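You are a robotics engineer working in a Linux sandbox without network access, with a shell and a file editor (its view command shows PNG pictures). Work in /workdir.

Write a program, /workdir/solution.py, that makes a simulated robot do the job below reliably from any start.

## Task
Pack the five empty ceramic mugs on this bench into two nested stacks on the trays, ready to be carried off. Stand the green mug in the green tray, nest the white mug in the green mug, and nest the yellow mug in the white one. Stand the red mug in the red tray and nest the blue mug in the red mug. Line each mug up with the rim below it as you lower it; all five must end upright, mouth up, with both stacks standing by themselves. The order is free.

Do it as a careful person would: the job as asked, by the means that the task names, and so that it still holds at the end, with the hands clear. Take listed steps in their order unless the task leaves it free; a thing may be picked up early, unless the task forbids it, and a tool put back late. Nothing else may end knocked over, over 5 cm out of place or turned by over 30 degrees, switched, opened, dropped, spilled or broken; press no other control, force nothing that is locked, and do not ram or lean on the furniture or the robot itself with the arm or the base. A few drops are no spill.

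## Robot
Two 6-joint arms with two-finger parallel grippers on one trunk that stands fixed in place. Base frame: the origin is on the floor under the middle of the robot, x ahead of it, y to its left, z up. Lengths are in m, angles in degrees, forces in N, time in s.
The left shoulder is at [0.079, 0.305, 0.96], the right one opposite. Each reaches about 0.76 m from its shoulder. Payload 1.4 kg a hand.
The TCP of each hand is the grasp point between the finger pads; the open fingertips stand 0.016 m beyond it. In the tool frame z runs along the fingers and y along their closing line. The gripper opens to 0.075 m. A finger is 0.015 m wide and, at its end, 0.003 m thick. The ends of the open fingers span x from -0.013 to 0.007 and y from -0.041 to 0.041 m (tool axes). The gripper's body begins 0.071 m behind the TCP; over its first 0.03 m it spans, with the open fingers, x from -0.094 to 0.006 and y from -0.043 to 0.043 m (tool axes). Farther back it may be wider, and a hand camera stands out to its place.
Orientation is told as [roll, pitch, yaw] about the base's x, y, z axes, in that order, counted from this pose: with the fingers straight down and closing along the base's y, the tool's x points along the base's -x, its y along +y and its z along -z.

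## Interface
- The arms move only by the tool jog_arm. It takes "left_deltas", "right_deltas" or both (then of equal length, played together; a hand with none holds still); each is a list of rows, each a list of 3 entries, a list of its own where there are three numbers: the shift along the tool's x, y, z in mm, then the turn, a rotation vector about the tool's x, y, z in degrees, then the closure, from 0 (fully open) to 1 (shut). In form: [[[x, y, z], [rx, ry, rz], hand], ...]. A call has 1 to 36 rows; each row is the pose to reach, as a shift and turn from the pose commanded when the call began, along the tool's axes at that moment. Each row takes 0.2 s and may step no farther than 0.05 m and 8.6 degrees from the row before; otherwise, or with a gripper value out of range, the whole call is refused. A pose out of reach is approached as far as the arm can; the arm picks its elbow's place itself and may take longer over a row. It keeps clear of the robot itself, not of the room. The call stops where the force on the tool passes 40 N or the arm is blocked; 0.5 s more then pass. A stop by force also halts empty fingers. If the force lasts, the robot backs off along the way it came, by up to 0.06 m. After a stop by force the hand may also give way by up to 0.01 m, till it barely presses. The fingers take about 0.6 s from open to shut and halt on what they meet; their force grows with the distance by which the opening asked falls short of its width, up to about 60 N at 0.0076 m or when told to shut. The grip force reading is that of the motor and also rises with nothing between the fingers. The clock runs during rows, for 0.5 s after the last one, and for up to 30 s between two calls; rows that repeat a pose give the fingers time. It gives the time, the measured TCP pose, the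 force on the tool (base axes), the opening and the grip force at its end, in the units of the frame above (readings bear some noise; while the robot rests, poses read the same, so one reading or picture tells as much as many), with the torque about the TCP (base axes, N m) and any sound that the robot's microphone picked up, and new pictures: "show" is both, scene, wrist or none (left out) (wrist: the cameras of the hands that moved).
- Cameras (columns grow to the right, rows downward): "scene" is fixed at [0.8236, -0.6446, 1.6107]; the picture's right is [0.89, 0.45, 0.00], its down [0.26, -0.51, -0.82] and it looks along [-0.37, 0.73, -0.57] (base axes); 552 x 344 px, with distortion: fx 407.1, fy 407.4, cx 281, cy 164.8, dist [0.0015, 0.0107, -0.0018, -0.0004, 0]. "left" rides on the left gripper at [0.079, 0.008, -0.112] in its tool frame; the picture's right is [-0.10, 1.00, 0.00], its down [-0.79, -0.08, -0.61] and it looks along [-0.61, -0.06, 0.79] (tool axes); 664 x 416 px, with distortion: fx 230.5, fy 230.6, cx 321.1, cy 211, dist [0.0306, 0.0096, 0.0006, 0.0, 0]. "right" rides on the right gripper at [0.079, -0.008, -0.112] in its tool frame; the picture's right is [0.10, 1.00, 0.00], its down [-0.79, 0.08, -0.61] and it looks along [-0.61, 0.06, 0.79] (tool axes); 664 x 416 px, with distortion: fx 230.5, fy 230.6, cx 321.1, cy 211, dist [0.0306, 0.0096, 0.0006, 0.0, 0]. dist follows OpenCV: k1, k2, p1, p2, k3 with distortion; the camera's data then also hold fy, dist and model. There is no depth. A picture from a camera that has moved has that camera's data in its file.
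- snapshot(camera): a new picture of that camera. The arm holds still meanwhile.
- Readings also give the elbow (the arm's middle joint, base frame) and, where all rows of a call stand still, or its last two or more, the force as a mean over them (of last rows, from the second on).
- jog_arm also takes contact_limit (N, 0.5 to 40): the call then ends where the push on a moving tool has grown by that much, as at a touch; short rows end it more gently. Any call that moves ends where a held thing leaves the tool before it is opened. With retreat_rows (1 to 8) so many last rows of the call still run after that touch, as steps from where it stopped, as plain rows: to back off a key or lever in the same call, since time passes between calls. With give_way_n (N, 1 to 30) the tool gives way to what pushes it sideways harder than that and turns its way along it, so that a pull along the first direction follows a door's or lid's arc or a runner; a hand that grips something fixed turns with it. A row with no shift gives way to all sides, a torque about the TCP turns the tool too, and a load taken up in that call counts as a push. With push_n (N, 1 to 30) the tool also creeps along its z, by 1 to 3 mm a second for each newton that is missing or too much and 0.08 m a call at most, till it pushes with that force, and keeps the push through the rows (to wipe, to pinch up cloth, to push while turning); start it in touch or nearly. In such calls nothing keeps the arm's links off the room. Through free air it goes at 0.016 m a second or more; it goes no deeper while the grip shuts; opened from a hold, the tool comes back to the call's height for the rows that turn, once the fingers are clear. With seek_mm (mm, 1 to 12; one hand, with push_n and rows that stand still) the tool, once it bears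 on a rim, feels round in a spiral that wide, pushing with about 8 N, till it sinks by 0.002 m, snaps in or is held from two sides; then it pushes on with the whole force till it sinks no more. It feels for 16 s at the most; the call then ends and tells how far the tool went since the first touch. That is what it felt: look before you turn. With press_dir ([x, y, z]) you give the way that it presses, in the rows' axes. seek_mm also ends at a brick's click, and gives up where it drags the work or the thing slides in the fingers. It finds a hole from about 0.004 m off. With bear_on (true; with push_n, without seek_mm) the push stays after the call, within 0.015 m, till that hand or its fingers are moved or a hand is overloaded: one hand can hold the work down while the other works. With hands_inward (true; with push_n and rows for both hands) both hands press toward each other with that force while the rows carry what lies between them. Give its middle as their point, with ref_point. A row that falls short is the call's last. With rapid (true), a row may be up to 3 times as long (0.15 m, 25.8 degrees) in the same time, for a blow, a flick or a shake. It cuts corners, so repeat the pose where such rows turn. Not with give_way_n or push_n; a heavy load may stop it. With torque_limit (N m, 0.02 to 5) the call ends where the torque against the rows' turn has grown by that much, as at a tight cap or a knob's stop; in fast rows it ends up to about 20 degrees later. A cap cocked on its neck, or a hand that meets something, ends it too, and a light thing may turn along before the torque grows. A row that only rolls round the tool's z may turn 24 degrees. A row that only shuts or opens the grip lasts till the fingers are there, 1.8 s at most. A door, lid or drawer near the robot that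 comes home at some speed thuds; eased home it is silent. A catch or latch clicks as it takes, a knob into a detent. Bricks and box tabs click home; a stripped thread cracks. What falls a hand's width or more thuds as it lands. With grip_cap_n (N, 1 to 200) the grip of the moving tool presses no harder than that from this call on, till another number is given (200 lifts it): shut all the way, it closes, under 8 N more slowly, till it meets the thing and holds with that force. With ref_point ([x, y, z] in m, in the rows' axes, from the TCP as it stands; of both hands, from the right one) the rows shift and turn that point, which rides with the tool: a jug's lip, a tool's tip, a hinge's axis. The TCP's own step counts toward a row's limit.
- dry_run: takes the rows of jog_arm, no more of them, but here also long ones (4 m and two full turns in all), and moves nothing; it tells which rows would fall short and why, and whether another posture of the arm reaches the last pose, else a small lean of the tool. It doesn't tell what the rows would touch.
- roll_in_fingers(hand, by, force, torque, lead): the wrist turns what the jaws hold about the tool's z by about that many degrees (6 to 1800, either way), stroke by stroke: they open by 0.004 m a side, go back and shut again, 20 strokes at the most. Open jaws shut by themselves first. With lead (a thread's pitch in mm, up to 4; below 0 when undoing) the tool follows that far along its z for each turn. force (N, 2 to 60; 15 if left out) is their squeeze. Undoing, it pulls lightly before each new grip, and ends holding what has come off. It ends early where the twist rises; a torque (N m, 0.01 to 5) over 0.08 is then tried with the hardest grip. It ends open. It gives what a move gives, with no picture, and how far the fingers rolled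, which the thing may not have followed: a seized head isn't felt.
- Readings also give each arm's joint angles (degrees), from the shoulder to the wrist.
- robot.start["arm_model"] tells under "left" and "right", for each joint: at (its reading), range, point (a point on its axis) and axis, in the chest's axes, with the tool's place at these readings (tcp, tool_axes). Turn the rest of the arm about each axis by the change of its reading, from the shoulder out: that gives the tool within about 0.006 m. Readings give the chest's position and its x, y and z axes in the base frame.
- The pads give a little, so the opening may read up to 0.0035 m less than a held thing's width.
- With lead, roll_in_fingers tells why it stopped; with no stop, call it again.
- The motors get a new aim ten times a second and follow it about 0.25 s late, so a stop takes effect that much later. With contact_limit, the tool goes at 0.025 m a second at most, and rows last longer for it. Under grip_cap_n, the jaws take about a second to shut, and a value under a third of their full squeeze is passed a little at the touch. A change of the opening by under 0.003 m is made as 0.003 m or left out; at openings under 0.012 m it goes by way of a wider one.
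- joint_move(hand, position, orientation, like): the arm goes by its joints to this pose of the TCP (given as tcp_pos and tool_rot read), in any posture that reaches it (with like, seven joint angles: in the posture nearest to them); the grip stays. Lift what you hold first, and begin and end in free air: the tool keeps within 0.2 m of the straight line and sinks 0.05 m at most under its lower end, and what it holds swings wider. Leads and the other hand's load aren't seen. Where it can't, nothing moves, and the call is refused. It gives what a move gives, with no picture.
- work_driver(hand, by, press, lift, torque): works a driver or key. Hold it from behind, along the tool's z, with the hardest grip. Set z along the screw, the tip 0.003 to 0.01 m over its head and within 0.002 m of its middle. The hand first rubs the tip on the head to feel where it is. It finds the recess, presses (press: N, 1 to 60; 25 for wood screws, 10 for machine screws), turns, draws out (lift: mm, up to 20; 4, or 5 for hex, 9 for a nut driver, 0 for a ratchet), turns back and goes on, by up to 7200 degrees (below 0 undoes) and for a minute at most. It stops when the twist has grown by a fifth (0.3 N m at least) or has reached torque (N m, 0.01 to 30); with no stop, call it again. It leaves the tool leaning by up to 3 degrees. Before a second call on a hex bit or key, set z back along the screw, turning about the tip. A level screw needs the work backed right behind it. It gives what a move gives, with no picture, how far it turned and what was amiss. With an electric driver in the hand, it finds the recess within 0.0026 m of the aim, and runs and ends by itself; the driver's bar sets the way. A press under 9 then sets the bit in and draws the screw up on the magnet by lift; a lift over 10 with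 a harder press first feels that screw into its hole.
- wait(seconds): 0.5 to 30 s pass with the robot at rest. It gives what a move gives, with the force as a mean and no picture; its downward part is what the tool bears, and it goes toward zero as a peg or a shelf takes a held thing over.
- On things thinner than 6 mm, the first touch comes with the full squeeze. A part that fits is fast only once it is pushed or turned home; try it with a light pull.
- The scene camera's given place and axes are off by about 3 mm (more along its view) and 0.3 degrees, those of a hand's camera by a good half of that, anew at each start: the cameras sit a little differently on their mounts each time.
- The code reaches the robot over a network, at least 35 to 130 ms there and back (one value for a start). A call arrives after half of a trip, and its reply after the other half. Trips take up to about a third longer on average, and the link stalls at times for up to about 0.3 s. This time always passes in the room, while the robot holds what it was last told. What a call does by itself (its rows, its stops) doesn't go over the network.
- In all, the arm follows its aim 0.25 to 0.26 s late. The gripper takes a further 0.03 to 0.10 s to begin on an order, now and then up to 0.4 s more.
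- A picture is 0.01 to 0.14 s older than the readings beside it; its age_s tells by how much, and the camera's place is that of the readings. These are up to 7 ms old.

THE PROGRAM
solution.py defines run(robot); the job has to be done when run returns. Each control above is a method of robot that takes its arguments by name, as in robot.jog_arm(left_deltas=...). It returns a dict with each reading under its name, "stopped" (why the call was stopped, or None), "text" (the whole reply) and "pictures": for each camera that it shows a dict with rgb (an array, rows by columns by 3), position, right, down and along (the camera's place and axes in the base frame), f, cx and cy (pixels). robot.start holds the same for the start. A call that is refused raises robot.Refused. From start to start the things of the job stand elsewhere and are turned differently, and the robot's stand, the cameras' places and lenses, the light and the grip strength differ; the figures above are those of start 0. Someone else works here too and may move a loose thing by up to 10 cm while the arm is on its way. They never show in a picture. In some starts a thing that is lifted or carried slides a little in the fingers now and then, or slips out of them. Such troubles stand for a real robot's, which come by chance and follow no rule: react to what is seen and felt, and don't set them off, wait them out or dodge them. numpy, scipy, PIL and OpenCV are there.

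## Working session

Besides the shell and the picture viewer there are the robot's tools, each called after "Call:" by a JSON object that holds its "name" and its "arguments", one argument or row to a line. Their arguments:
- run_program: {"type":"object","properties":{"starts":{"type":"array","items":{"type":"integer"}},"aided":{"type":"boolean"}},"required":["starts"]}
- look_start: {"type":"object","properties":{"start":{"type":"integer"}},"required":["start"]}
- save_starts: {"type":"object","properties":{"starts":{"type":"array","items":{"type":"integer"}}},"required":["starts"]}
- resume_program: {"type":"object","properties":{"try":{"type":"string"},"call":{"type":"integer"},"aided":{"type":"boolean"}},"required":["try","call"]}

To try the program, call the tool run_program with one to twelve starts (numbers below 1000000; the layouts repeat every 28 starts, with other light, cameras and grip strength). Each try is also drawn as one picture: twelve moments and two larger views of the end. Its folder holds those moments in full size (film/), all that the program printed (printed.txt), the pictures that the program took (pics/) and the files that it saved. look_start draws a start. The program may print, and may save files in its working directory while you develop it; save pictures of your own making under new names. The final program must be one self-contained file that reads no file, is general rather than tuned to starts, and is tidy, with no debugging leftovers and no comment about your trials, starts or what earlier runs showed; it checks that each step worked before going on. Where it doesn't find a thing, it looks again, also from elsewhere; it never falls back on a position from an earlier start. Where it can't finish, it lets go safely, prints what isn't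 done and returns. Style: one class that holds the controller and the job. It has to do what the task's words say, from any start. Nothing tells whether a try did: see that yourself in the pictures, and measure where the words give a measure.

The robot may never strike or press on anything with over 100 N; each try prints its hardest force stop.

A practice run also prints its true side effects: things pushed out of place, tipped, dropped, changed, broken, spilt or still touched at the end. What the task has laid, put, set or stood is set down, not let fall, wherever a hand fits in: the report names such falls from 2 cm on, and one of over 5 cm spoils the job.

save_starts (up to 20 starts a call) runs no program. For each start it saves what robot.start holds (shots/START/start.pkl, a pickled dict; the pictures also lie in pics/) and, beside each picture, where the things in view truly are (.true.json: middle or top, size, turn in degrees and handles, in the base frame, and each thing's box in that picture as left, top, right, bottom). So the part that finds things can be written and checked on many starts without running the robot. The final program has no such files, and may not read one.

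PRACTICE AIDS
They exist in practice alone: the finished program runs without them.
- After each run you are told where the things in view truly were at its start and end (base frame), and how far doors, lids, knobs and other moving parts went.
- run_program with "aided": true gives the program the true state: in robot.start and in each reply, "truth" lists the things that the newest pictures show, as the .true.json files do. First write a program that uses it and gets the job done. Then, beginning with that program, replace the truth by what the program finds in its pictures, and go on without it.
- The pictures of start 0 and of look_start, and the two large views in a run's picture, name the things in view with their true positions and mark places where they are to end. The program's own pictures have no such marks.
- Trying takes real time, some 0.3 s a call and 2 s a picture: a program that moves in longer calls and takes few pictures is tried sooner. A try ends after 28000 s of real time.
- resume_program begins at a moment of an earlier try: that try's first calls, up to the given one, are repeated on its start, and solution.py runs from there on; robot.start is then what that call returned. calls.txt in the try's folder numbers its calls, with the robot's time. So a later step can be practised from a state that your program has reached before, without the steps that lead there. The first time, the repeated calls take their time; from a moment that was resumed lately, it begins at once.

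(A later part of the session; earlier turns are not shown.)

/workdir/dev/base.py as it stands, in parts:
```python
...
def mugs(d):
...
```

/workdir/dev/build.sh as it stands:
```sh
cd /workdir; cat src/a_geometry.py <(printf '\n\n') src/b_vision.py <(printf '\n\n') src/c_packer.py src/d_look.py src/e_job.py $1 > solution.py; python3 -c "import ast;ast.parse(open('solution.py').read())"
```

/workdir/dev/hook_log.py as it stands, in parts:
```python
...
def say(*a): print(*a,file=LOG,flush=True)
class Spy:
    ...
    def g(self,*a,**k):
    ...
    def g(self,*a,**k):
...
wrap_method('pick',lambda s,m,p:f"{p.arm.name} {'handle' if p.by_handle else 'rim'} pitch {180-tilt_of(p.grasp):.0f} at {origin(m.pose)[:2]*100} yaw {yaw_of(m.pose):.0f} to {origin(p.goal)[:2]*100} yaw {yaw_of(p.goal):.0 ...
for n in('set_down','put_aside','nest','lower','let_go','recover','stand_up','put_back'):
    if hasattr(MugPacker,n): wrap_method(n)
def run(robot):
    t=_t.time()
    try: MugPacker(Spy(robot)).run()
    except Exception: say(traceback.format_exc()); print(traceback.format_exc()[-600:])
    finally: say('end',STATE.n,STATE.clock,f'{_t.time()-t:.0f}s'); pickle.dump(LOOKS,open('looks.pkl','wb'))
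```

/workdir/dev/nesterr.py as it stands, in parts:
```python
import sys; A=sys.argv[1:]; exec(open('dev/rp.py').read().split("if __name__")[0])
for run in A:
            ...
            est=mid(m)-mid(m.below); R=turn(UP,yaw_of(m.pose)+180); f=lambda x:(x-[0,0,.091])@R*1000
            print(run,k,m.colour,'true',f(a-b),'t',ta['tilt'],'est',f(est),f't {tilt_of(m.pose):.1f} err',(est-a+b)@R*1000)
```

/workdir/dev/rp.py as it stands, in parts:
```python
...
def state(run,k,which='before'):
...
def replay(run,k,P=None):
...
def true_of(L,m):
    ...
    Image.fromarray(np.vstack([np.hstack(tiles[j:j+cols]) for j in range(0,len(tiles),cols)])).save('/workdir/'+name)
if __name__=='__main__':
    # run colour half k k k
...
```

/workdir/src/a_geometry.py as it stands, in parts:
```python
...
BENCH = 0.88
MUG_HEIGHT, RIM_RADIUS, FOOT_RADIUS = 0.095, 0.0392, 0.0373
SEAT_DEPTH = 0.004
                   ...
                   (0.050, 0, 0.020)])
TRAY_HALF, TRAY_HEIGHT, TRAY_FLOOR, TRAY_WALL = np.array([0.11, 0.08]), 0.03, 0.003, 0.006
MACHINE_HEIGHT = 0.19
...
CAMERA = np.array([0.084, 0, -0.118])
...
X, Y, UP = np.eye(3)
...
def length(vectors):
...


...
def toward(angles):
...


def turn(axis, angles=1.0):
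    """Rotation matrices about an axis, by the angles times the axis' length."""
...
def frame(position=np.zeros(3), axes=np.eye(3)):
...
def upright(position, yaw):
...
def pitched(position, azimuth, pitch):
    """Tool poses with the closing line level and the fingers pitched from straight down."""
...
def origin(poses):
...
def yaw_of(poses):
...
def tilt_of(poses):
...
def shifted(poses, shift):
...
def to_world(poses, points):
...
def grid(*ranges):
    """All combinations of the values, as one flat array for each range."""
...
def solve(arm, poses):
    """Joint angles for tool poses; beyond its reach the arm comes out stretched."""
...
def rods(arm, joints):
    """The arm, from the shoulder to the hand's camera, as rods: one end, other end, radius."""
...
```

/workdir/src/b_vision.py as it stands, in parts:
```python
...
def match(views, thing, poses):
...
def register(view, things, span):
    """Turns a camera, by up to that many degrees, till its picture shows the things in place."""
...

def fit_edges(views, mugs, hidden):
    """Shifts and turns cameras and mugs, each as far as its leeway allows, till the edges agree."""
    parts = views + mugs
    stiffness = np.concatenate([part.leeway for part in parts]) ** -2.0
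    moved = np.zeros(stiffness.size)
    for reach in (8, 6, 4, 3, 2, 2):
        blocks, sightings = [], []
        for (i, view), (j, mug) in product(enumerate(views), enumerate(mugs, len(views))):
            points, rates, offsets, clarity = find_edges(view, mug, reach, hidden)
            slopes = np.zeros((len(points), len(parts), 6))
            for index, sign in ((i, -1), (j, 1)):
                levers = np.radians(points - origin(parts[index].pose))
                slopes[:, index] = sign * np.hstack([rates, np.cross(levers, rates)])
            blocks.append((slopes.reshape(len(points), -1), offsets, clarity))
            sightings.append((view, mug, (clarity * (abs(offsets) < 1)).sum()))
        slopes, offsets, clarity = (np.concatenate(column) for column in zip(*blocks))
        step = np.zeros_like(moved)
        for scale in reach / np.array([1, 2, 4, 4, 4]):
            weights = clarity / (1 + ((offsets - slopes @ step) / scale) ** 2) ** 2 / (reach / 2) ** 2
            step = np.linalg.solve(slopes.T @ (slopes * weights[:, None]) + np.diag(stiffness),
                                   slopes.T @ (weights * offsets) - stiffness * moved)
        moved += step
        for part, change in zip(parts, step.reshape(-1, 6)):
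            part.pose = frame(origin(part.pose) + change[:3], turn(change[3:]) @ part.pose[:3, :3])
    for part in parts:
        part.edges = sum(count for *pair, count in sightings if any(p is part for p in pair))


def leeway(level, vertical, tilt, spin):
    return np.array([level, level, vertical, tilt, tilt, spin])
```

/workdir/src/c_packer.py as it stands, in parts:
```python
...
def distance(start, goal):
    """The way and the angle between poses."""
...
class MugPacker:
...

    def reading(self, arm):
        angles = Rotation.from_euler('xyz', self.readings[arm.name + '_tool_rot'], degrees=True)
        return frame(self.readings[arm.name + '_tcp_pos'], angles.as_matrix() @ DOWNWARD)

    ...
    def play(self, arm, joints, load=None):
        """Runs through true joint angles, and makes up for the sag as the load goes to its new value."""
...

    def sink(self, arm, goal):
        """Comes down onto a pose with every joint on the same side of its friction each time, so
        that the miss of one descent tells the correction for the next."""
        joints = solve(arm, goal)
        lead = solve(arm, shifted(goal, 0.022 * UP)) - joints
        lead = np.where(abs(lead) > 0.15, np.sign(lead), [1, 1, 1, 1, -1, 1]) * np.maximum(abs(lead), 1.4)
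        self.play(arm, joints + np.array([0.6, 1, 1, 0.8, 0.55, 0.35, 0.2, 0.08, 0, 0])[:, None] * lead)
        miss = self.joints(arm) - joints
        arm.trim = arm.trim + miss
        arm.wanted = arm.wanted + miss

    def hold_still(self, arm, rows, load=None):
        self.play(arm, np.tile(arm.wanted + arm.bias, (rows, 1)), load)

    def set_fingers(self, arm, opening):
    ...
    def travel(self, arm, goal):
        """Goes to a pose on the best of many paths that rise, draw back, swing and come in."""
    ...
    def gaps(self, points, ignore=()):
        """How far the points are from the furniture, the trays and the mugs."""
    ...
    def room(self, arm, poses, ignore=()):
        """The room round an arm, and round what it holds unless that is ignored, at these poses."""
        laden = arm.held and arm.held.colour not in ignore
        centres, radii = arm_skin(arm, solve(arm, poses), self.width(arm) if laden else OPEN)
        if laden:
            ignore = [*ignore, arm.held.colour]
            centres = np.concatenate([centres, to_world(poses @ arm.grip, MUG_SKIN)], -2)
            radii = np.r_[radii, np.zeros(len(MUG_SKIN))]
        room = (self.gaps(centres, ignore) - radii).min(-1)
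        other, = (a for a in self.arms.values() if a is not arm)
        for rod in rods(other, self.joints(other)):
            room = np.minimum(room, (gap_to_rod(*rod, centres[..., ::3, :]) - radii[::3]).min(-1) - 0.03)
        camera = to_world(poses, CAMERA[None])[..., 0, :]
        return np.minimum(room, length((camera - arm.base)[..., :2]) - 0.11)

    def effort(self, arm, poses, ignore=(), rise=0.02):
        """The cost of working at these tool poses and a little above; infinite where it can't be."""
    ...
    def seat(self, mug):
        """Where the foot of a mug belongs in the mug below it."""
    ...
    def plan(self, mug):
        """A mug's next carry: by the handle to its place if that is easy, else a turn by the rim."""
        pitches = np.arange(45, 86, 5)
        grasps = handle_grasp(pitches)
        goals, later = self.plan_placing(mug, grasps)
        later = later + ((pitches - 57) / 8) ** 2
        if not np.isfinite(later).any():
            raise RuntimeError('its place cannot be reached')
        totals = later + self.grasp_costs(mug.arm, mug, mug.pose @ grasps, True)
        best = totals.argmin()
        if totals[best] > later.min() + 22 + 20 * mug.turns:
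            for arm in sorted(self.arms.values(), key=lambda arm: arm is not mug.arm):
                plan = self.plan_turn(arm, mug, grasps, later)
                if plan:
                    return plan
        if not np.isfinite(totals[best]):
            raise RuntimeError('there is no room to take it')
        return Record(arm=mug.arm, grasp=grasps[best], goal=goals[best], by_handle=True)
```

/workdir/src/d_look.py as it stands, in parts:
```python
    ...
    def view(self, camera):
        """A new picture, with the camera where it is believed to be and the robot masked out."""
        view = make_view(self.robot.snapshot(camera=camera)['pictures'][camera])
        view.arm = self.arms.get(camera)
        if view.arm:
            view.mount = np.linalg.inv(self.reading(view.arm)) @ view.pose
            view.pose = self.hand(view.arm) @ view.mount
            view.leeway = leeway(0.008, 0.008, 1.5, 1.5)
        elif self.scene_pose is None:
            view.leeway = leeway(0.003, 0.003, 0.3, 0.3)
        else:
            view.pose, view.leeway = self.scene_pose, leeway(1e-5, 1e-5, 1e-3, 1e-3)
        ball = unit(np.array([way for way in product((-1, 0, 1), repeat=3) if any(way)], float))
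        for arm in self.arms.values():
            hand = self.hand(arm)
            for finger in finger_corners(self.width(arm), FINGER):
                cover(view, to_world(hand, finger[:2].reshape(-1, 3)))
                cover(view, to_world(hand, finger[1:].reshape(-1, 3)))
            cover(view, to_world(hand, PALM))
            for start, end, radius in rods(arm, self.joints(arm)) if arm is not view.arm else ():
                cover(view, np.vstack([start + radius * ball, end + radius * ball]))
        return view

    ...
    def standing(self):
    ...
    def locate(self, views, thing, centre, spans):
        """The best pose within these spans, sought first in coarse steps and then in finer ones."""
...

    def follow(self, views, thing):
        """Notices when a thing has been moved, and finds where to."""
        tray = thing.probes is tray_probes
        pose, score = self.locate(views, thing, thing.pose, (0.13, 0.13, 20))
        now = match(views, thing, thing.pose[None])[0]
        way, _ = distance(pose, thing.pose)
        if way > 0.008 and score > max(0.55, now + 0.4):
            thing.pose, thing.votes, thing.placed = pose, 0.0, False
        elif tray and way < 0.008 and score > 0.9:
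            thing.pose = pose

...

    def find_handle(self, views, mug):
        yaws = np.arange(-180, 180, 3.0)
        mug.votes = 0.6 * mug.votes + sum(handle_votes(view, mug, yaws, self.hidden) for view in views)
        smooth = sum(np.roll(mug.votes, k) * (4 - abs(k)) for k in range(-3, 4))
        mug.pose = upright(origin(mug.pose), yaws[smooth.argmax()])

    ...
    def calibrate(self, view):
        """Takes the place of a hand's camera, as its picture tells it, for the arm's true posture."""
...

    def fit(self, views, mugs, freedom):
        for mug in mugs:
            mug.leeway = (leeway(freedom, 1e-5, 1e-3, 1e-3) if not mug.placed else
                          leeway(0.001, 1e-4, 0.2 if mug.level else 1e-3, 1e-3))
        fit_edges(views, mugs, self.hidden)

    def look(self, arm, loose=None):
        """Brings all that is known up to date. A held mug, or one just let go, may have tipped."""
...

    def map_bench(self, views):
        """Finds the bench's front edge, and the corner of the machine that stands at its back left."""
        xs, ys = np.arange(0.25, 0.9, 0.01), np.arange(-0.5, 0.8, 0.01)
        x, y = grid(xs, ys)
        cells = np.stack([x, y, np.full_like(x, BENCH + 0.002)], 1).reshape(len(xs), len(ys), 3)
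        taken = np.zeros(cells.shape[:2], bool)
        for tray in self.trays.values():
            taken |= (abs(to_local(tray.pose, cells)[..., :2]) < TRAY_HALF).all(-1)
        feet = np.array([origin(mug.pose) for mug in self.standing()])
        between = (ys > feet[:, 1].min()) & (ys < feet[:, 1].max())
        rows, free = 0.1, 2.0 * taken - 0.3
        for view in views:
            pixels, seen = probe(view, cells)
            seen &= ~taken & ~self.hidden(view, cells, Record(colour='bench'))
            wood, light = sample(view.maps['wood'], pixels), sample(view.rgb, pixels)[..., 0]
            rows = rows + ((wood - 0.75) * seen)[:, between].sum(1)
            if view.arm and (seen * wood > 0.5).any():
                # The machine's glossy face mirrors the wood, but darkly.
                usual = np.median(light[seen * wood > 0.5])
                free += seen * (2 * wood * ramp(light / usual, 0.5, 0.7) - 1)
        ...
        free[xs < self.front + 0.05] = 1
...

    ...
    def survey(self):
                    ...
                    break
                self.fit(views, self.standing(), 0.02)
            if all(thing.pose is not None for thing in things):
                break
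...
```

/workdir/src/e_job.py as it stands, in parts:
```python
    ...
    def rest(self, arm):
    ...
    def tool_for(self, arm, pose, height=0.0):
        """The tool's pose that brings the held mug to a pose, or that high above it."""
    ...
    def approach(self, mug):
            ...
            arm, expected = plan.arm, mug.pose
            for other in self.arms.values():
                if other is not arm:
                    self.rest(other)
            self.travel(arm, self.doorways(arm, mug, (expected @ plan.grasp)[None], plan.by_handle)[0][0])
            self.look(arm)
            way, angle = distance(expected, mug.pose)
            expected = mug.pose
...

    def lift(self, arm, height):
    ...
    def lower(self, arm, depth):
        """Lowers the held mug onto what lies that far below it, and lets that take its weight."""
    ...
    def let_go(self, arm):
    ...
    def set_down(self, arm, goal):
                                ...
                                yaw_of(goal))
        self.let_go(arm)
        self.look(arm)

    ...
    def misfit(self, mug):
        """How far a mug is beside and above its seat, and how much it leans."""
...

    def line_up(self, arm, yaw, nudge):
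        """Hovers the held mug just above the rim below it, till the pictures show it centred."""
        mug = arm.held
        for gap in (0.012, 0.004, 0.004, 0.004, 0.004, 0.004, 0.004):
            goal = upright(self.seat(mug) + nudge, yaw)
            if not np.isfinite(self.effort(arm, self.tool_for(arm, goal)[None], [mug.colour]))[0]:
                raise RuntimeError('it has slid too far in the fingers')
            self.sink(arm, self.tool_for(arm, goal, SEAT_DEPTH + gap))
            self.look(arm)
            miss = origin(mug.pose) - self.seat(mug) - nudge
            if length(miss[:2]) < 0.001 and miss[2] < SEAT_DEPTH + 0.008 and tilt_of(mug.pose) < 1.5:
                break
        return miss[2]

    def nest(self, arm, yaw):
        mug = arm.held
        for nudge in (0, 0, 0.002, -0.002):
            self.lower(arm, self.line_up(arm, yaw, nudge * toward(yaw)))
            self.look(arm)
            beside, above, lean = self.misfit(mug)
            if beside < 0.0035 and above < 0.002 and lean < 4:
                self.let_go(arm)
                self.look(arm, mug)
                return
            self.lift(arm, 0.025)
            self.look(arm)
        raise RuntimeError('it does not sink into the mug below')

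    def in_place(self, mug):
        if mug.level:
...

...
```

View /workdir/dev/s.png

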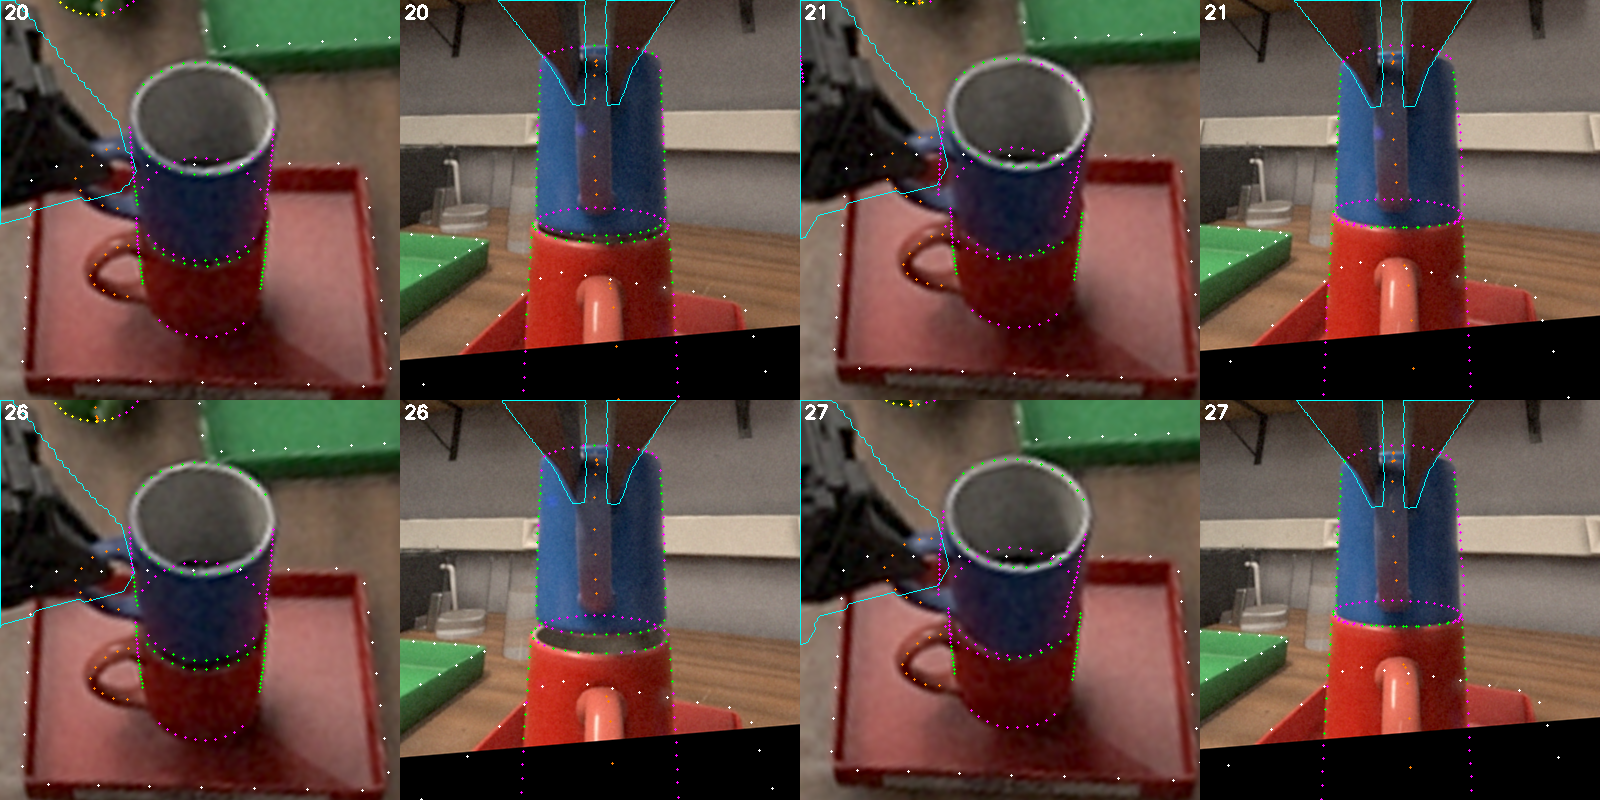

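```bash
cd /workdir; python3 - <<'EOF'
p='src/b_vision.py'; s=open(p).read()
s=s.replace('''def fit_edges(views, mugs, hidden):
    """Shifts and turns cameras and mugs, each as far as its leeway allows, till the edges agree."""
    parts = views + mugs
    stiffness = np.concatenate([part.leeway for part in parts]) ** -2.0
    moved = np.zeros(stiffness.size)
    for reach in (8, 6, 4, 3, 2, 2):
''','''def fit_edges(views, mugs, hidden, reaches=(8, 6, 4, 3, 2, 2), cameras_too=True):
    """Shifts and turns cameras and mugs, each as far as its leeway allows, till the edges agree.
    Notes for each mug how many points of its edges were found where they belong."""
    parts = views + mugs
    stiffness = np.concatenate([view.leeway if cameras_too else FIXED for view in views]
                               + [mug.leeway for mug in mugs]) ** -2.0
    moved = np.zeros(stiffness.size)
    for reach in reaches:
''')
s=s.replace('''def leeway(level, vertical, tilt, spin):
    return np.array([level, level, vertical, tilt, tilt, spin])
''','').rstrip()+'\n'
s=s.replace('''def fit_edges(''','''def leeway(level, vertical=1e-5, tilt=1e-3, spin=1e-3):
    """How far a fit may shift a camera or a mug, and how far it may turn it."""
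    return np.array([level, level, vertical, tilt, tilt, spin])


FIXED = leeway(1e-5)


def fit_edges(''')
open(p,'w').write(s)

p='src/d_look.py'; s=open(p).read()
s=s.replace("self.scene_pose, leeway(1e-5, 1e-5, 1e-3, 1e-3)","self.scene_pose, FIXED")
a=s.index("    def follow(self"); b=s.index("    def find_handle(")
s=s[:a]+'''    def prefer(self, views, mug, rival):
        """Takes a rival pose for the mug's own if clearly more of its edges show there."""
        results = []
        for mug.pose in (mug.pose, rival):
            fit_edges(views, [mug], self.hidden, cameras_too=False)
            results.append((mug.pose, mug.edges))
        better = results[1][1] > 1.2 * results[0][1] + 6
        mug.pose, mug.edges = results[int(better)]
        return better

    def follow_mug(self, views, mug):
        """Notices when a standing mug has been moved, and finds where to."""
        before = mug.pose
        pose, score = self.locate(views, mug, before, (0.13, 0.13))
        if distance(pose, before)[0] > 0.006 and score > max(0.35, match(views, mug, before[None])[0] + 0.2):
            mug.leeway = leeway(0.004)
            if self.prefer(views, mug, pose) and distance(mug.pose, before)[0] > 0.01:
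                mug.votes, mug.placed = 0.0, False
                self.find_handle(views, mug)

    def follow_tray(self, views, tray):
        pose, score = self.locate(views, tray, tray.pose, (0.13, 0.13, 20))
        if score > max(0.55, match(views, tray, tray.pose[None])[0] + 0.25):
            tray.pose = pose

    def follow_tilt(self, views, mug, pivot):
        """Notices when a mug has tipped about a point, or slid from it."""
        nod, lean, sink, out = grid(np.arange(-48, 25, 6), (-14, -7, 0, 7, 14),
                                    np.arange(-0.024, 0.007, 0.006), (-0.012, -0.006, 0, 0.006))
        axes, zero = turn(UP, yaw_of(mug.pose)), 0 * nod
        changes = frame(pivot + np.stack([out, zero, sink], 1) @ axes.T,
                        turn(np.stack([lean, nod, zero], 1) @ axes.T))
        poses = changes @ frame(-pivot) @ mug.pose
        oddness = np.hypot(nod, lean) / 300 + 4 * np.hypot(sink, out)
        mug.leeway = leeway(0.004, 0.003, 3)
        self.prefer(views, mug, poses[(match(views, mug, poses) - oddness).argmax()])

'''+s[b:]
a=s.index("    def fit(self"); b=s.index("    def map_bench(")
s=s[:a]+'''    def look(self, mug, *arms):
        """Brings all that is known up to date, above all where this mug and these hands are.
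        A mug that hangs in the first hand or stands on another may also have tipped."""
        views = [self.view(camera) for camera in ('scene', *(arm.name for arm in arms))]
        arm, wrists = arms[0], views[1:]
        if arm.held:
            mug.pose = self.hand(arm) @ arm.grip
        may_tip = arm.held or origin(mug.pose)[2] > BENCH + MUG_HEIGHT / 2
        firm = [other for other in self.standing() if other is not mug or not may_tip]
        for view in wrists:
            register(view, firm + list(self.trays.values()), 3)
        for other in firm:
            self.follow_mug(views, other)
            other.leeway = leeway(0.0005)
            if other is mug or (other is mug.below and may_tip):
                other.leeway = leeway(0.003, tilt=0.5 if other.level and other.placed else 1e-3)
        fit_edges(views, firm, self.hidden)
        if may_tip:
            hand = wrists[0].pose @ np.linalg.inv(wrists[0].mount)
            if arm.held:
                mug.pose = hand @ arm.grip
            self.follow_tilt(views, mug, origin(hand if arm.held else mug.pose))
            fit_edges(views, firm + [mug], self.hidden, (3, 2, 2))
        else:
            self.find_handle(views, mug)
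        for view in wrists:
            self.calibrate(view)
        if arm.held:
            arm.grip = np.linalg.inv(self.hand(arm)) @ mug.pose
        for tray in self.trays.values():
            self.follow_tray(views, tray)

    def watch(self, arm, mug):
        """Brings an idle hand to where its camera sees a mug and its seat from the side."""
        azimuth, way, height = grid(np.arange(-120, 121, 10), (0.29, 0.35, 0.42, 0.5), (0.06, 0.1, 0.14))
        target = self.seat(mug) - 0.06 * toward(azimuth)
        eyes = self.seat(mug) - way[:, None] * toward(azimuth) + height[:, None] * UP
        poses = pitched(eyes, azimuth, 72 - np.degrees(height / way)) @ frame(-CAMERA)
        sights = eyes + np.linspace(0, 1, 12)[:, None, None] * (target - eyes)
        sideways = np.maximum(abs(np.sin(np.radians(azimuth - yaw_of(mug.pose)))), 0.1)
        costs = (40 * way / sideways + 20 * height + self.effort(arm, poses)
                 + 400 * np.maximum(0.02 - self.gaps(sights).min(0), 0))
        costs[self.room(arm, poses) < 0.025] = np.inf
        if np.isfinite(costs).any():
            self.travel(arm, poses[costs.argmin()])

'''+s[b:]
s=s.replace("                self.fit(views, self.standing(), 0.02)\n","""                for mug in self.standing():
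                    mug.leeway = leeway(0.02)
                fit_edges(views, self.standing(), self.hidden)
""")
open(p,'w').write(s)

p='src/c_packer.py'; s=open(p).read()
a=s.index("    def sink("); b=s.index("    def hold_still(")
s=s[:a]+'''    def sink(self, arm, goal):
        """Comes down onto a pose with every joint on the same side of its friction each time, so
        that the miss of one descent tells the correction for the next."""
        joints = solve(arm, goal)
        lead = solve(arm, shifted(goal, 0.022 * UP)) - joints
        lead = np.where(abs(lead) > 0.15, np.sign(lead), [1, 1, 1, 1, -1, 1]) * np.maximum(abs(lead), 1.4)
        for _ in range(4):
            self.play(arm, joints + np.array([0.6, 1, 1, 0.8, 0.55, 0.35, 0.2, 0.08, 0, 0])[:, None] * lead)
            miss = self.joints(arm) - joints
            arm.trim, arm.wanted = arm.trim + miss, arm.wanted + miss
            if length((origin(self.hand(arm) @ arm.grip) - origin(goal @ arm.grip)) * [1, 1, 0.3]) < 0.0008:
                break

'''+s[b:]
s=s.replace("        other, = (a for a in self.arms.values() if a is not arm)\n        for rod in rods(other, self.joints(other)):","        for rod in rods(self.other(arm), self.joints(self.other(arm))):")
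s=s.replace("    def reading(self, arm):","    def other(self, arm):\n        return self.arms['left' if arm.name == 'right' else 'right']\n\n    def reading(self, arm):")
s=s.replace("for arm in sorted(self.arms.values(), key=lambda arm: arm is not mug.arm):","for arm in (mug.arm, self.other(mug.arm)):")
open(p,'w').write(s)

p='src/e_job.py'; s=open(p).read()
s=s.replace('''            for other in self.arms.values():
                if other is not arm:
                    self.rest(other)
''','''            self.rest(self.other(arm))
''')
s=s.replace("        self.let_go(arm)\n        self.look(arm)","        self.look(self.let_go(arm), arm)")
s=s.replace("            self.look(arm)\n            goal = find_goal()","            self.look(arm.held, arm)\n            goal = find_goal()")
a=s.index("    def line_up("); b=s.index("    def in_place(")
s=s[:a].replace("self.look(arm)","self.look(mug, arm)")+'''    def line_up(self, arm, yaw, nudge):
        """Hovers the held mug just above the rim below it, till the pictures show it centred."""
        mug = arm.held
        for gap in (0.01, 0.004, 0.004, 0.004, 0.004, 0.004):
            goal = upright(self.seat(mug) + nudge, yaw)
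            if not np.isfinite(self.effort(arm, self.tool_for(arm, goal)[None], [mug.colour]))[0]:
                raise RuntimeError('it has slid too far in the fingers')
            self.sink(arm, self.tool_for(arm, goal, SEAT_DEPTH + gap))
            self.look(mug, arm, self.other(arm))
            miss = origin(mug.pose) - self.seat(mug) - nudge
            if length(miss[:2]) < 0.0012 and miss[2] < SEAT_DEPTH + 0.008 and tilt_of(mug.pose) < 2:
                break
        return miss[2]

    def nest(self, arm, yaw):
        mug, arms = arm.held, (arm, self.other(arm))
        self.watch(self.other(arm), mug)
        for nudge in (0, 0, 0.002, -0.002):
            self.lower(arm, self.line_up(arm, yaw, nudge * toward(yaw)))
            self.look(mug, *arms)
            beside, above, lean = self.misfit(mug)
            if beside < 0.0035 and above < 0.002 and lean < 4:
                self.look(self.let_go(arm), *arms)
                return
            self.lift(arm, 0.025)
            self.look(mug, *arms)
        raise RuntimeError('it does not sink into the mug below')

'''+s[b:]
open(p,'w').write(s)
p='src/a_geometry.py'; s=open(p).read(); s=s.replace("0.03, 0.003, 0.006","0.03, 0.0035, 0.006"); open(p,'w').write(s)
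p='dev/hook_log.py'; s=open(p).read(); s=s.replace("print(traceback.format_exc()[-600:])","print(traceback.format_exc()[-150:])").replace("say(traceback.format_exc())","say(traceback.format_exc()[-700:])").replace("'let_go',","'let_go','watch',"); open(p,'w').write(s)
EOF
cat > dev/renest.py <<'EOF'
import sys; A=sys.argv[1:]; exec(open('dev/rp.py').read().split("if __name__")[0])
run=A[0]
for k in map(int,A[1:]):
    P,L=state(run,k)
    if len(L['args'])==1: L['args']=[P.arms[L['args'][0]].held.colour]+L['args']
    t0=time.time(); P,V,L=replay(run,k); m=P.mugs[L['args'][0]]
    a,ta=true_of(L,m); b,tb=true_of(L,m.below); mid=lambda g:to_world(g.pose,np.array([[0,0,.0475]]))[0]
    est=mid(m)-mid(m.below); R=turn(UP,yaw_of(m.pose)+180); f=lambda x:(x-[0,0,.091])@R*1000
    print(run,k,m.colour,'true',f(a-b),'t',ta['tilt'],'est',f(est),f't {tilt_of(m.pose):.1f} err',(est-a+b)@R*1000,round(m.edges),f'{time.time()-t0:.1f}s')
EOF
python3 dev/renest.py 016_start5 20 21 26 27 32; bash dev/build.sh dev/hook_log.py
```

```text
016_start5 20 blue true [-0.7  0.2  6. ] t 1 est [-0.4 -0.2  4.9] t 0.1 err [ 0.3 -0.5 -1.1] 62 1.6s
016_start5 21 blue true [ 0.3 -0.   1. ] t 1 est [ 0.4  0.2 -1. ] t 1.2 err [ 0.2  0.2 -2. ] 62 1.6s
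016_start5 26 blue true [ 0.3 -0.7 11. ] t 1 est [ 0.  -0.6  9.2] t 0.3 err [-0.3  0.1 -1.8] 76 1.4s
016_start5 27 blue true [ 1.2 -0.9 -0. ] t 0 est [ 0.4 -0.2 -0. ] t 1.2 err [-0.8  0.7 -0. ] 52 1.3s
016_start5 32 blue true [ 0.3  0.3 -0. ] t 1 est [-0.8 -0.2  0. ] t 2.7 err [-1.1 -0.5  0. ] 47 1.2s
```

Call:
{"name": "run_program", "arguments": {
  "starts": [1,5],
  "aided": true
}}

```text
start 1: the program ran to its end; ended at 503 s after 307 calls; force stops 0; side effects: none; picture: runs/017_start1/film.png
truly, at the start (base frame, m): mug middle [0.463, 0.326, 0.927], turned 110.0 degrees; passed tray top [0.65, 0.192, 0.884], turned 0.0 degrees; mug middle [0.492, 0.468, 0.927], turned -14.0 degrees; mug middle [0.528, 0.052, 0.927], turned 0.0 degrees; mug middle [0.458, -0.215, 0.927], turned 6.0 degrees; repair tray top [0.67, -0.12, 0.883], turned -2.0 degrees; mug middle [0.65, -0.282, 0.927], turned -93.0 degrees; velvet brush middle [0.507, 0.705, 0.896], turned -90.0 degrees; record bench black drawer middle [0.555, -0.175, 0.757], slid to 0.0 (shut 0.0, open 0.34); record bench beige drawer middle [0.555, 0.405, 0.757], slid to 0.0 (shut 0.0, open 0.34); repair tray middle [0.67, -0.12, 0.895], turned -2.0 degrees
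truly, at the end (base frame, m): mug middle [0.633, 0.196, 0.933], turned 169.0 degrees; passed tray top [0.65, 0.192, 0.884], turned 0.0 degrees; mug middle [0.633, 0.195, 1.024], turned 169.0 degrees; mug middle [0.632, 0.193, 1.116], turned 170.0 degrees; mug middle [0.661, -0.125, 0.931], turned -162.0 degrees; mug middle [0.661, -0.124, 1.023], turned -164.0 degrees; record cleaner vacuum switch middle [0.672, 0.385, 1.022], turned to -0.0 degrees (shut 0.0, open 50.0); record cleaner pump button middle [0.682, 0.325, 1.014], slid to -0.0 (shut 0.0, open 0.003); passed tray middle [0.65, 0.192, 0.896], turned 0.0 degrees; velvet lips middle [0.761, 0.325, 1.034], slid to -0.0 (shut 0.0, open 0.005); record bench beige drawer middle [0.555, 0.405, 0.757], slid to 0.0 (shut 0.0, open 0.34); repair tray middle [0.67, -0.12, 0.895], turned -2.0 degrees
truly, parts that move: record bench black drawer slides from 0 (shut) to 340 (open) mm: 0 at the start, 0 to 0 on the way, 0 at the end; record bench beige drawer slides from 0 (shut) to 340 (open) mm: 0 at the start, 0 to 0 on the way, 0 at the end; record cleaner pump button slides from 0 (shut) to 3 (open) mm: -0 at the start, -0 to -0 on the way, -0 at the end; record cleaner vacuum switch turns from 0 (shut) to 50 (open) degrees: -0 at the start, -0 to -0 on the way, -0 at the end; velvet lips slides from 0 (shut) to 5 (open) mm: -0 at the start, -0 to -0 on the way, -0 at the end; suction wand turns from 0 (shut) to 85 (open) degrees: 0 at the start, 0 to 0 on the way, 0 at the end; record cleaner platter turns from 0 (shut) to 360 (open) degrees: 0 at the start, 0 to 0 on the way, 0 at the end; record cleaner motor switch turns from 0 (shut) to 50 (open) degrees: -0 at the start, -0 to -0 on the way, -0 at the end

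start 5: the program ran to its end; ended at 483 s after 283 calls; force stops 0; side effects: none; picture: runs/017_start5/film.png
truly, at the start (base frame, m): mug middle [0.553, 0.108, 0.927], turned -78.0 degrees; passed tray top [0.706, 0.14, 0.883], turned -87.0 degrees; mug middle [0.572, 0.351, 0.927], turned -37.0 degrees; mug middle [0.434, -0.018, 0.927], turned -86.0 degrees; mug middle [0.459, -0.168, 0.927], turned -90.0 degrees; repair tray top [0.619, -0.15, 0.883], turned 0.0 degrees; mug middle [0.683, -0.318, 0.927], turned -127.0 degrees; record bench beige drawer middle [0.555, 0.405, 0.757], slid to 0.0 (shut 0.0, open 0.34); record bench black drawer middle [0.555, -0.175, 0.757], slid to 0.0 (shut 0.0, open 0.34); repair tray middle [0.619, -0.15, 0.895], turned 0.0 degrees; record cleaner pump button middle [0.682, 0.325, 1.014], slid to -0.0 (shut 0.0, open 0.003); passed tray middle [0.706, 0.14, 0.895], turned -87.0 degrees
truly, at the end (base frame, m): mug middle [0.701, 0.154, 0.931], turned 156.0 degrees; passed tray top [0.706, 0.14, 0.883], turned -87.0 degrees; mug middle [0.7, 0.151, 1.023], turned 165.0 degrees; mug middle [0.699, 0.151, 1.114], turned 161.0 degrees; mug middle [0.602, -0.154, 0.931], turned -165.0 degrees; repair tray top [0.619, -0.15, 0.883], turned 0.0 degrees; mug middle [0.602, -0.154, 1.023], turned -164.0 degrees; record cleaner pump button middle [0.682, 0.325, 1.014], slid to -0.0 (shut 0.0, open 0.003); record cleaner vacuum switch middle [0.672, 0.385, 1.022], turned to -0.0 degrees (shut 0.0, open 50.0); repair tray middle [0.619, -0.15, 0.895], turned 0.0 degrees; velvet lips middle [0.761, 0.325, 1.034], slid to -0.0 (shut 0.0, open 0.005); record bench beige drawer middle [0.555, 0.405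, 0.757], slid to 0.0 (shut 0.0, open 0.34); passed tray middle [0.706, 0.14, 0.895], turned -87.0 degrees; suction wand middle [0.8, 0.326, 1.043], turned to 0.0 degrees (shut 0.0, open 85.0)
truly, parts that move: record bench beige drawer slides from 0 (shut) to 340 (open) mm: 0 at the start, 0 to 0 on the way, 0 at the end; record bench black drawer slides from 0 (shut) to 340 (open) mm: 0 at the start, 0 to 0 on the way, 0 at the end; record cleaner pump button slides from 0 (shut) to 3 (open) mm: -0 at the start, -0 to -0 on the way, -0 at the end; velvet lips slides from 0 (shut) to 5 (open) mm: -0 at the start, -0 to -0 on the way, -0 at the end; record cleaner vacuum switch turns from 0 (shut) to 50 (open) degrees: -0 at the start, -0 to -0 on the way, -0 at the end; suction wand turns from 0 (shut) to 85 (open) degrees: 0 at the start, 0 to 0 on the way, 0 at the end; record cleaner platter turns from 0 (shut) to 360 (open) degrees: 0 at the start, 0 to 0 on the way, 0 at the end; record cleaner motor switch turns from 0 (shut) to 50 (open) degrees: -0 at the start, -0 to -0 on the way, -0 at the end
```

View /workdir/runs/017_start1/film.png

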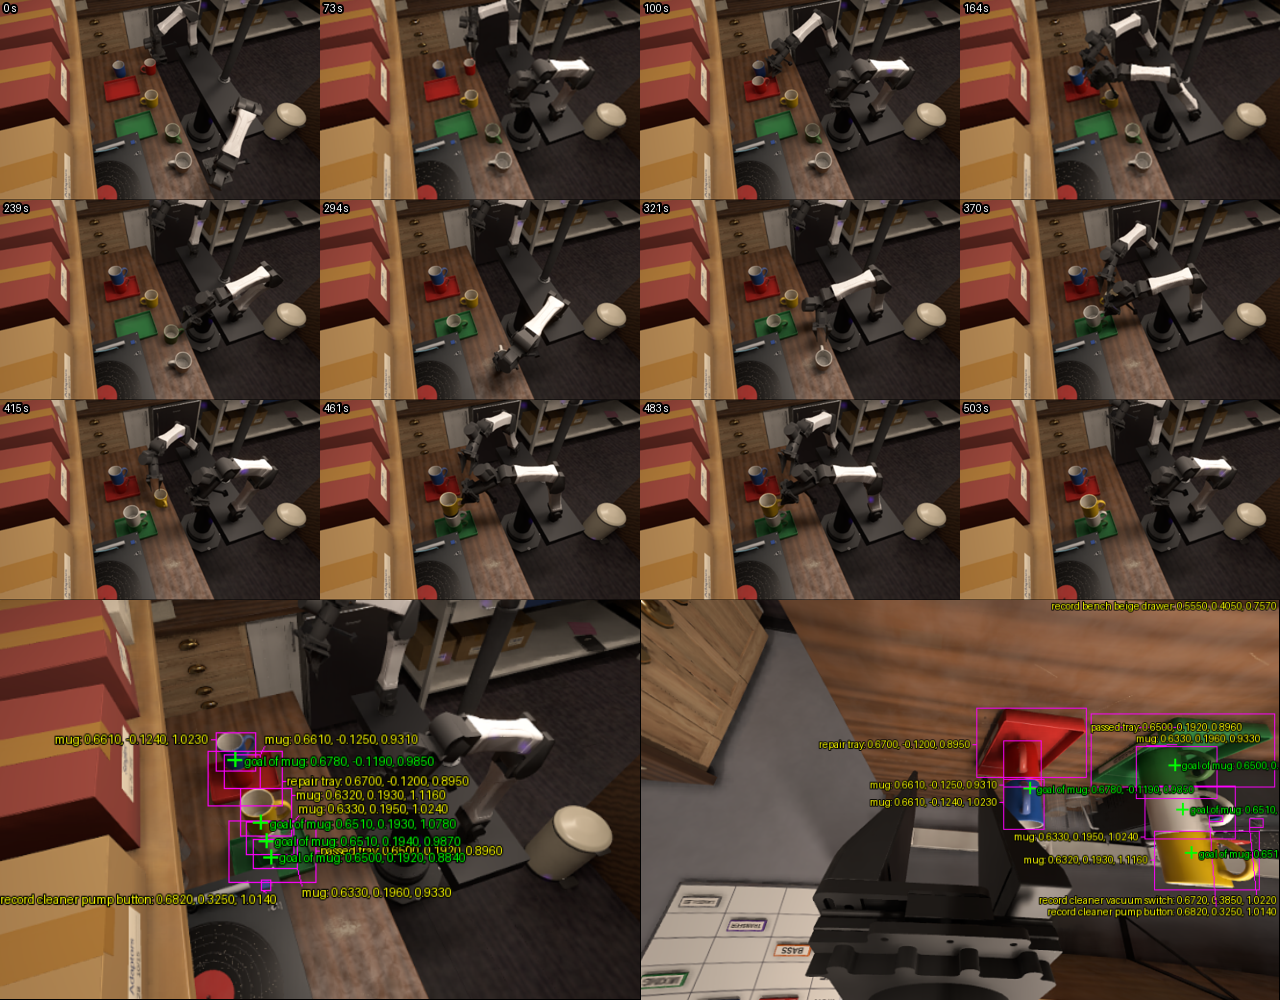

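```bash
cd /workdir; cat runs/017_start1/log.txt | grep -v 'lower\|let_go\|set_down' | cut -c1-150; tail -1 runs/017_start5/log.txt; python3 dev/nesterr.py 017_start1 017_start5 | cut -c5-
```

```text
  7 survey#0 21s
  7 advance red
 10  look#1 1s
 13  look#2 1s
 13  pick right rim pitch 25 at [ 43.5 -21.5] yaw 9 to [ 43.5 -21.5] yaw -107
 17   look#3 2s red~27mm/4° held w5.0 tilt3.5 z26 e91 pitch25
 20  look#4 2s red~9mm/117° held w5.0 tilt1.1 z28 e89 pitch25
 29   look#5 2s red~2mm/10°
 29 advance red
 32  look#6 1s
 36  look#7 1s green~7mm/0°
 36  pick right handle pitch 55 at [ 43.8 -21.3] yaw -120 to [ 66.5 -11.9] yaw -163
 40   look#8 2s red~22mm/2° held w13.9 tilt2.0 z21 e94 pitch56
 43  look#9 2s red~251mm/43° held w13.9 tilt1.8 z50 e62 pitch56
 51   look#10 1s red~3mm/4°
 51 advance blue
 54  look#11 1s blue~3mm/3°
 59  look#12 1s
 59  pick right rim pitch 45 at [ 64.6 -25.8] yaw -93 to [ 51.5 -26.1] yaw -160
 63   look#13 2s red~4mm/0° blue~40mm/2° held w6.3 tilt2.0 z39 e85 pitch43
 66  look#14 2s blue~131mm/67° held w6.2 tilt0.3 z16 e58 pitch43
 74   look#15 1s blue~2mm/11°
 74 advance blue
 77  look#16 1s
 81  look#17 1s
 81  pick right handle pitch 55 at [ 51.7 -26.2] yaw -171 to [ 67.3 -11.6] yaw -163
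 85   look#18 1s blue~13mm/2° held w13.9 tilt2.4 z12 e95 pitch56
 88  look#19 2s blue~254mm/9° held w13.9 tilt1.4 z133 e102 pitch56 blue-seat [-0.7  3.3 38.6] t1.4
 88  nest 
 88   watch 
 96   look#20 2s blue~24mm/2° held w13.9 tilt0.3 z109 e130 pitch57 blue-seat [ 0.8  2.9 14.6] t0.3
103   look#21 2s blue~13mm/1° held w13.9 tilt0.4 z97 e126 pitch56 blue-seat [0.8 0.5 2.2] t0.4
108   look#22 3s held w13.9 tilt0.5 z96 e106 pitch56 blue-seat [-0.5  0.2  1.6] t0.5
113   look#23 2s blue-seat [-0.3  0.3 -0.6] t0.6
113 advance green
117  look#24 1s
121  look#25 1s
121  pick left rim pitch 25 at [46.5 31.2] yaw 111 to [46.8 31.2] yaw -178
125   look#26 2s green~34mm/1° held w5.7 tilt0.5 z34 e27 pitch24
128  look#27 2s green~18mm/68° held w5.7 tilt3.3 z20 e25 pitch25
136   look#28 1s white~10mm/0°
136 advance green
139  look#29 1s white~5mm/0°
143  look#30 1s green~4mm/0°
143  pick left handle pitch 55 at [47.  31.7] yaw -180 to [64.6 19.3] yaw 170
147   look#31 1s green~19mm/0° white~5mm/0° held w13.9 tilt0.3 z18 e40 pitch55
150  look#32 2s green~213mm/10° held w13.9 tilt1.1 z56 e64 pitch57
160   look#33 2s
160 advance white
163  look#34 1s white~4mm/3°
167  look#35 1s
169  pick left rim pitch 25 at [46.9 46.8] yaw -18 to [46.9 47.3] yaw -97
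173   look#36 1s white~24mm/1° held w5.6 tilt1.2 z24 e44 pitch26
176  look#37 1s white~12mm/76° held w5.6 tilt2.2 z17 e38 pitch26
184   look#38 1s white~1mm/8°
184 advance white
187  look#39 1s white~10mm/0°
191  look#40 1s
196  look#41 1s
200  look#42 1s
200  pick left handle pitch 55 at [46.1 46.3] yaw -105 to [64.4 19.2] yaw 170
204   look#43 1s white~17mm/2° held w13.9 tilt2.4 z16 e64 pitch55
208  look#44 1s white~335mm/85° held w13.9 tilt4.4 z121 e61 pitch58 white-seat [-4.9  6.1 26.1] t4.4
208  nest 
208   watch 
214   look#45 2s white~19mm/7° held w13.9 tilt2.5 z104 e101 pitch56 white-seat [4.4 0.4 9.2] t2.5
221   look#46 2s green~3mm/0° white~7mm/3° yellow~4mm/0° held w13.9 tilt0.5 z98 e90 pitch56 white-seat [-0.9 -0.2  3.8] t0.5
226   look#47 2s white~5mm/1° held w13.9 tilt0.4 z94 e58 pitch56 white-seat [ 0.2 -0.5 -0.9] t0.4
231   look#48 2s white-seat [ 0.4 -0.4 -1.6] t0.3
231 advance yellow
235  look#49 1s white~4mm/0°
239  look#50 1s white~9mm/0°
243  pick right rim pitch 45 at [50.5  5.6] yaw 0 to [44.5  5.9] yaw 88
247   look#51 1s white~3mm/0° yellow~25mm/4° held w6.6 tilt3.3 z20 e75 pitch45
250  look#52 1s yellow~48mm/88° held w6.6 tilt1.4 z15 e78 pitch45
257   look#53 1s yellow~3mm/8°
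257 advance yellow
261  look#54 1s
265  look#55 1s
267  pick left handle pitch 60 at [44.8  6.4] yaw 102 to [64.5 18.9] yaw 169
271   look#56 2s yellow~23mm/3° held w13.9 tilt2.8 z22 e71 pitch61
274  look#57 1s yellow~302mm/66° held w13.7 tilt2.6 z223 e94 pitch61 yellow-seat [ 3.9 -9.2 39.4] t2.6
274  nest 
274   watch 
282   look#58 2s white~5mm/0° yellow~30mm/2° held w13.9 tilt1.9 z194 e122 pitch59 yellow-seat [-0.5 -6.8 10.3] t1.9
289   look#59 2s yellow~10mm/2° held w13.9 tilt0.6 z194 e127 pitch59 yellow-seat [-0.1  2.4 10.4] t0.6
295   look#60 2s yellow~4mm/1° held w13.9 tilt0.2 z192 e118 pitch59 yellow-seat [-0. -1.  8.] t0.2
300   look#61 2s yellow~9mm/0° held w13.9 tilt0.2 z183 e92 pitch59 yellow-seat [-0.4 -0.7 -1. ] t0.2
305   look#62 2s yellow-seat [-0.1 -0.6 -0.1] t0.2
end 307 502.5 763s
end 283 483.1 771s
start1 19 blue true [ 1.2  3.8 40. ] t 1 est [-0.9  3.4 38.6] t 1.4 err [-2.1 -0.5 -1.4]
start1 20 blue true [ 2.8  2.  17. ] t 0 est [ 1.7  2.3 14.6] t 0.3 err [-1.1  0.3 -2.4]
start1 21 blue true [1.2 0.4 4. ] t 1 est [ 1.  -0.   2.2] t 0.4 err [-0.3 -0.4 -1.8]
start1 22 blue true [0.3 0.6 1. ] t 1 est [0.  0.4 1.6] t 0.5 err [-0.3 -0.2  0.6]
start1 23 blue true [0.3 0.3 1. ] t 1 est [ 0.2  0.6 -0.6] t 0.6 err [-0.1  0.3 -1.6]
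start1 44 white true [-1.5  2.8 26. ] t 4 est [-3.6  2.3 26. ] t 4.4 err [-2.1 -0.5 -0. ]
start1 45 white true [ 2.   0.1 11. ] t 3 est [2.1 1.3 9.1] t 2.5 err [ 0.2  1.2 -1.9]
start1 46 white true [-0.8 -1.5  6. ] t 1 est [-0.6 -0.1  3.8] t 0.5 err [ 0.2  1.4 -2.2]
start1 47 white true [-0.8 -1.2 -0. ] t 1 est [-0.  -0.4 -0.9] t 0.4 err [ 0.8  0.8 -0.9]
start1 48 white true [ 0.2 -1.  -0. ] t 1 est [ 0.5 -0.5 -1.6] t 0.3 err [ 0.3  0.5 -1.6]
start1 58 yellow true [-0.7 -6.9 11. ] t 1 est [-0.4 -6.2 10.3] t 1.9 err [ 0.3  0.7 -0.7]
start1 59 yellow true [-0.2  1.3 11. ] t 1 est [-0.6  1.7 10.4] t 0.6 err [-0.4  0.4 -0.6]
start1 60 yellow true [ 0.4 -2.  10. ] t 1 est [ 0.5 -1.2  8. ] t 0.2 err [ 0.2  0.7 -2. ]
start1 61 yellow true [ 0.4 -1.6  1. ] t 1 est [ 0.1 -1.2 -1. ] t 0.2 err [-0.3  0.5 -2. ]
start1 62 yellow true [-0.6 -1.8  1. ] t 1 est [ 0.1 -1.  -0.1] t 0.2 err [ 0.7  0.8 -1.1]
start5 15 blue true [-2.2  7.2 39. ] t 1 est [-2.4  6.9 37.2] t 1.1 err [-0.3 -0.3 -1.8]
start5 16 blue true [ 1.   3.9 16. ] t 0 est [ 1.4  3.7 13.6] t 0.5 err [ 0.4 -0.2 -2.4]
start5 17 blue true [-0.5 -1.9  5. ] t 4 est [-0.6 -2.4  1.8] t 3.5 err [-0.  -0.5 -3.2]
start5 18 blue true [-0.2  3.5 13. ] t 1 est [ 0.6  2.1 10. ] t 0.8 err [ 0.8 -1.4 -3. ]
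start5 19 blue true [0.3 1.3 9. ] t 1 est [0.3 0.5 6.1] t 0.8 err [ 0.  -0.8 -2.9]
start5 20 blue true [-0.   0.3  1. ] t 1 est [-0.2  0.1 -1.7] t 1.6 err [-0.2 -0.2 -2.7]
start5 21 blue true [-0.   0.3  1. ] t 1 est [-0.3 -0.2 -0.7] t 1.9 err [-0.3 -0.5 -1.7]
start5 40 white true [-1.8 11.6 34. ] t 1 est [-2.9 11.3 33.3] t 1.1 err [-1.1 -0.2 -0.7]
start5 41 white true [ 1.3  3.5 17. ] t 0 est [ 0.4  3.3 14.6] t 0.6 err [-0.9 -0.2 -2.4]
start5 42 white true [0.1 0.1 4. ] t 1 est [-0.1  0.1  1. ] t 0.4 err [-0.2  0.  -3. ]
start5 43 white true [ 0.  -0.2  1. ] t 1 est [-0.1 -0.1 -0.1] t 0.5 err [-0.1  0.1 -1.1]
start5 44 white true [ 0.  -0.2  1. ] t 1 est [ 0.1 -0.2 -0.6] t 0.2 err [ 0.1  0.  -1.6]
start5 53 yellow true [-0.4  7.7 32. ] t 1 est [ 0.4  4.  36.5] t 1.8 err [ 0.8 -3.8  4.5]
start5 54 yellow true [-1.5  2.8  5. ] t 2 est [-0.7  3.7  4.3] t 1.7 err [ 0.8  0.9 -0.7]
start5 55 yellow true [-2.3 -0.8  4. ] t 3 est [-1.   0.6  3. ] t 3.4 err [ 1.3  1.4 -1. ]
start5 56 yellow true [-1.1 -1.5 12. ] t 2 est [-0.7 -0.1 10.8] t 0.4 err [ 0.3  1.5 -1.2]
start5 57 yellow true [-1.3 -0.6  0. ] t 2 est [0.1 0.1 0.8] t 1.2 err [1.4 0.7 0.8]
start5 58 yellow true [-1.1 -1.5  0. ] t 2 est [-0.   0.2  1.1] t 3.1 err [1.  1.7 1.1]
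```

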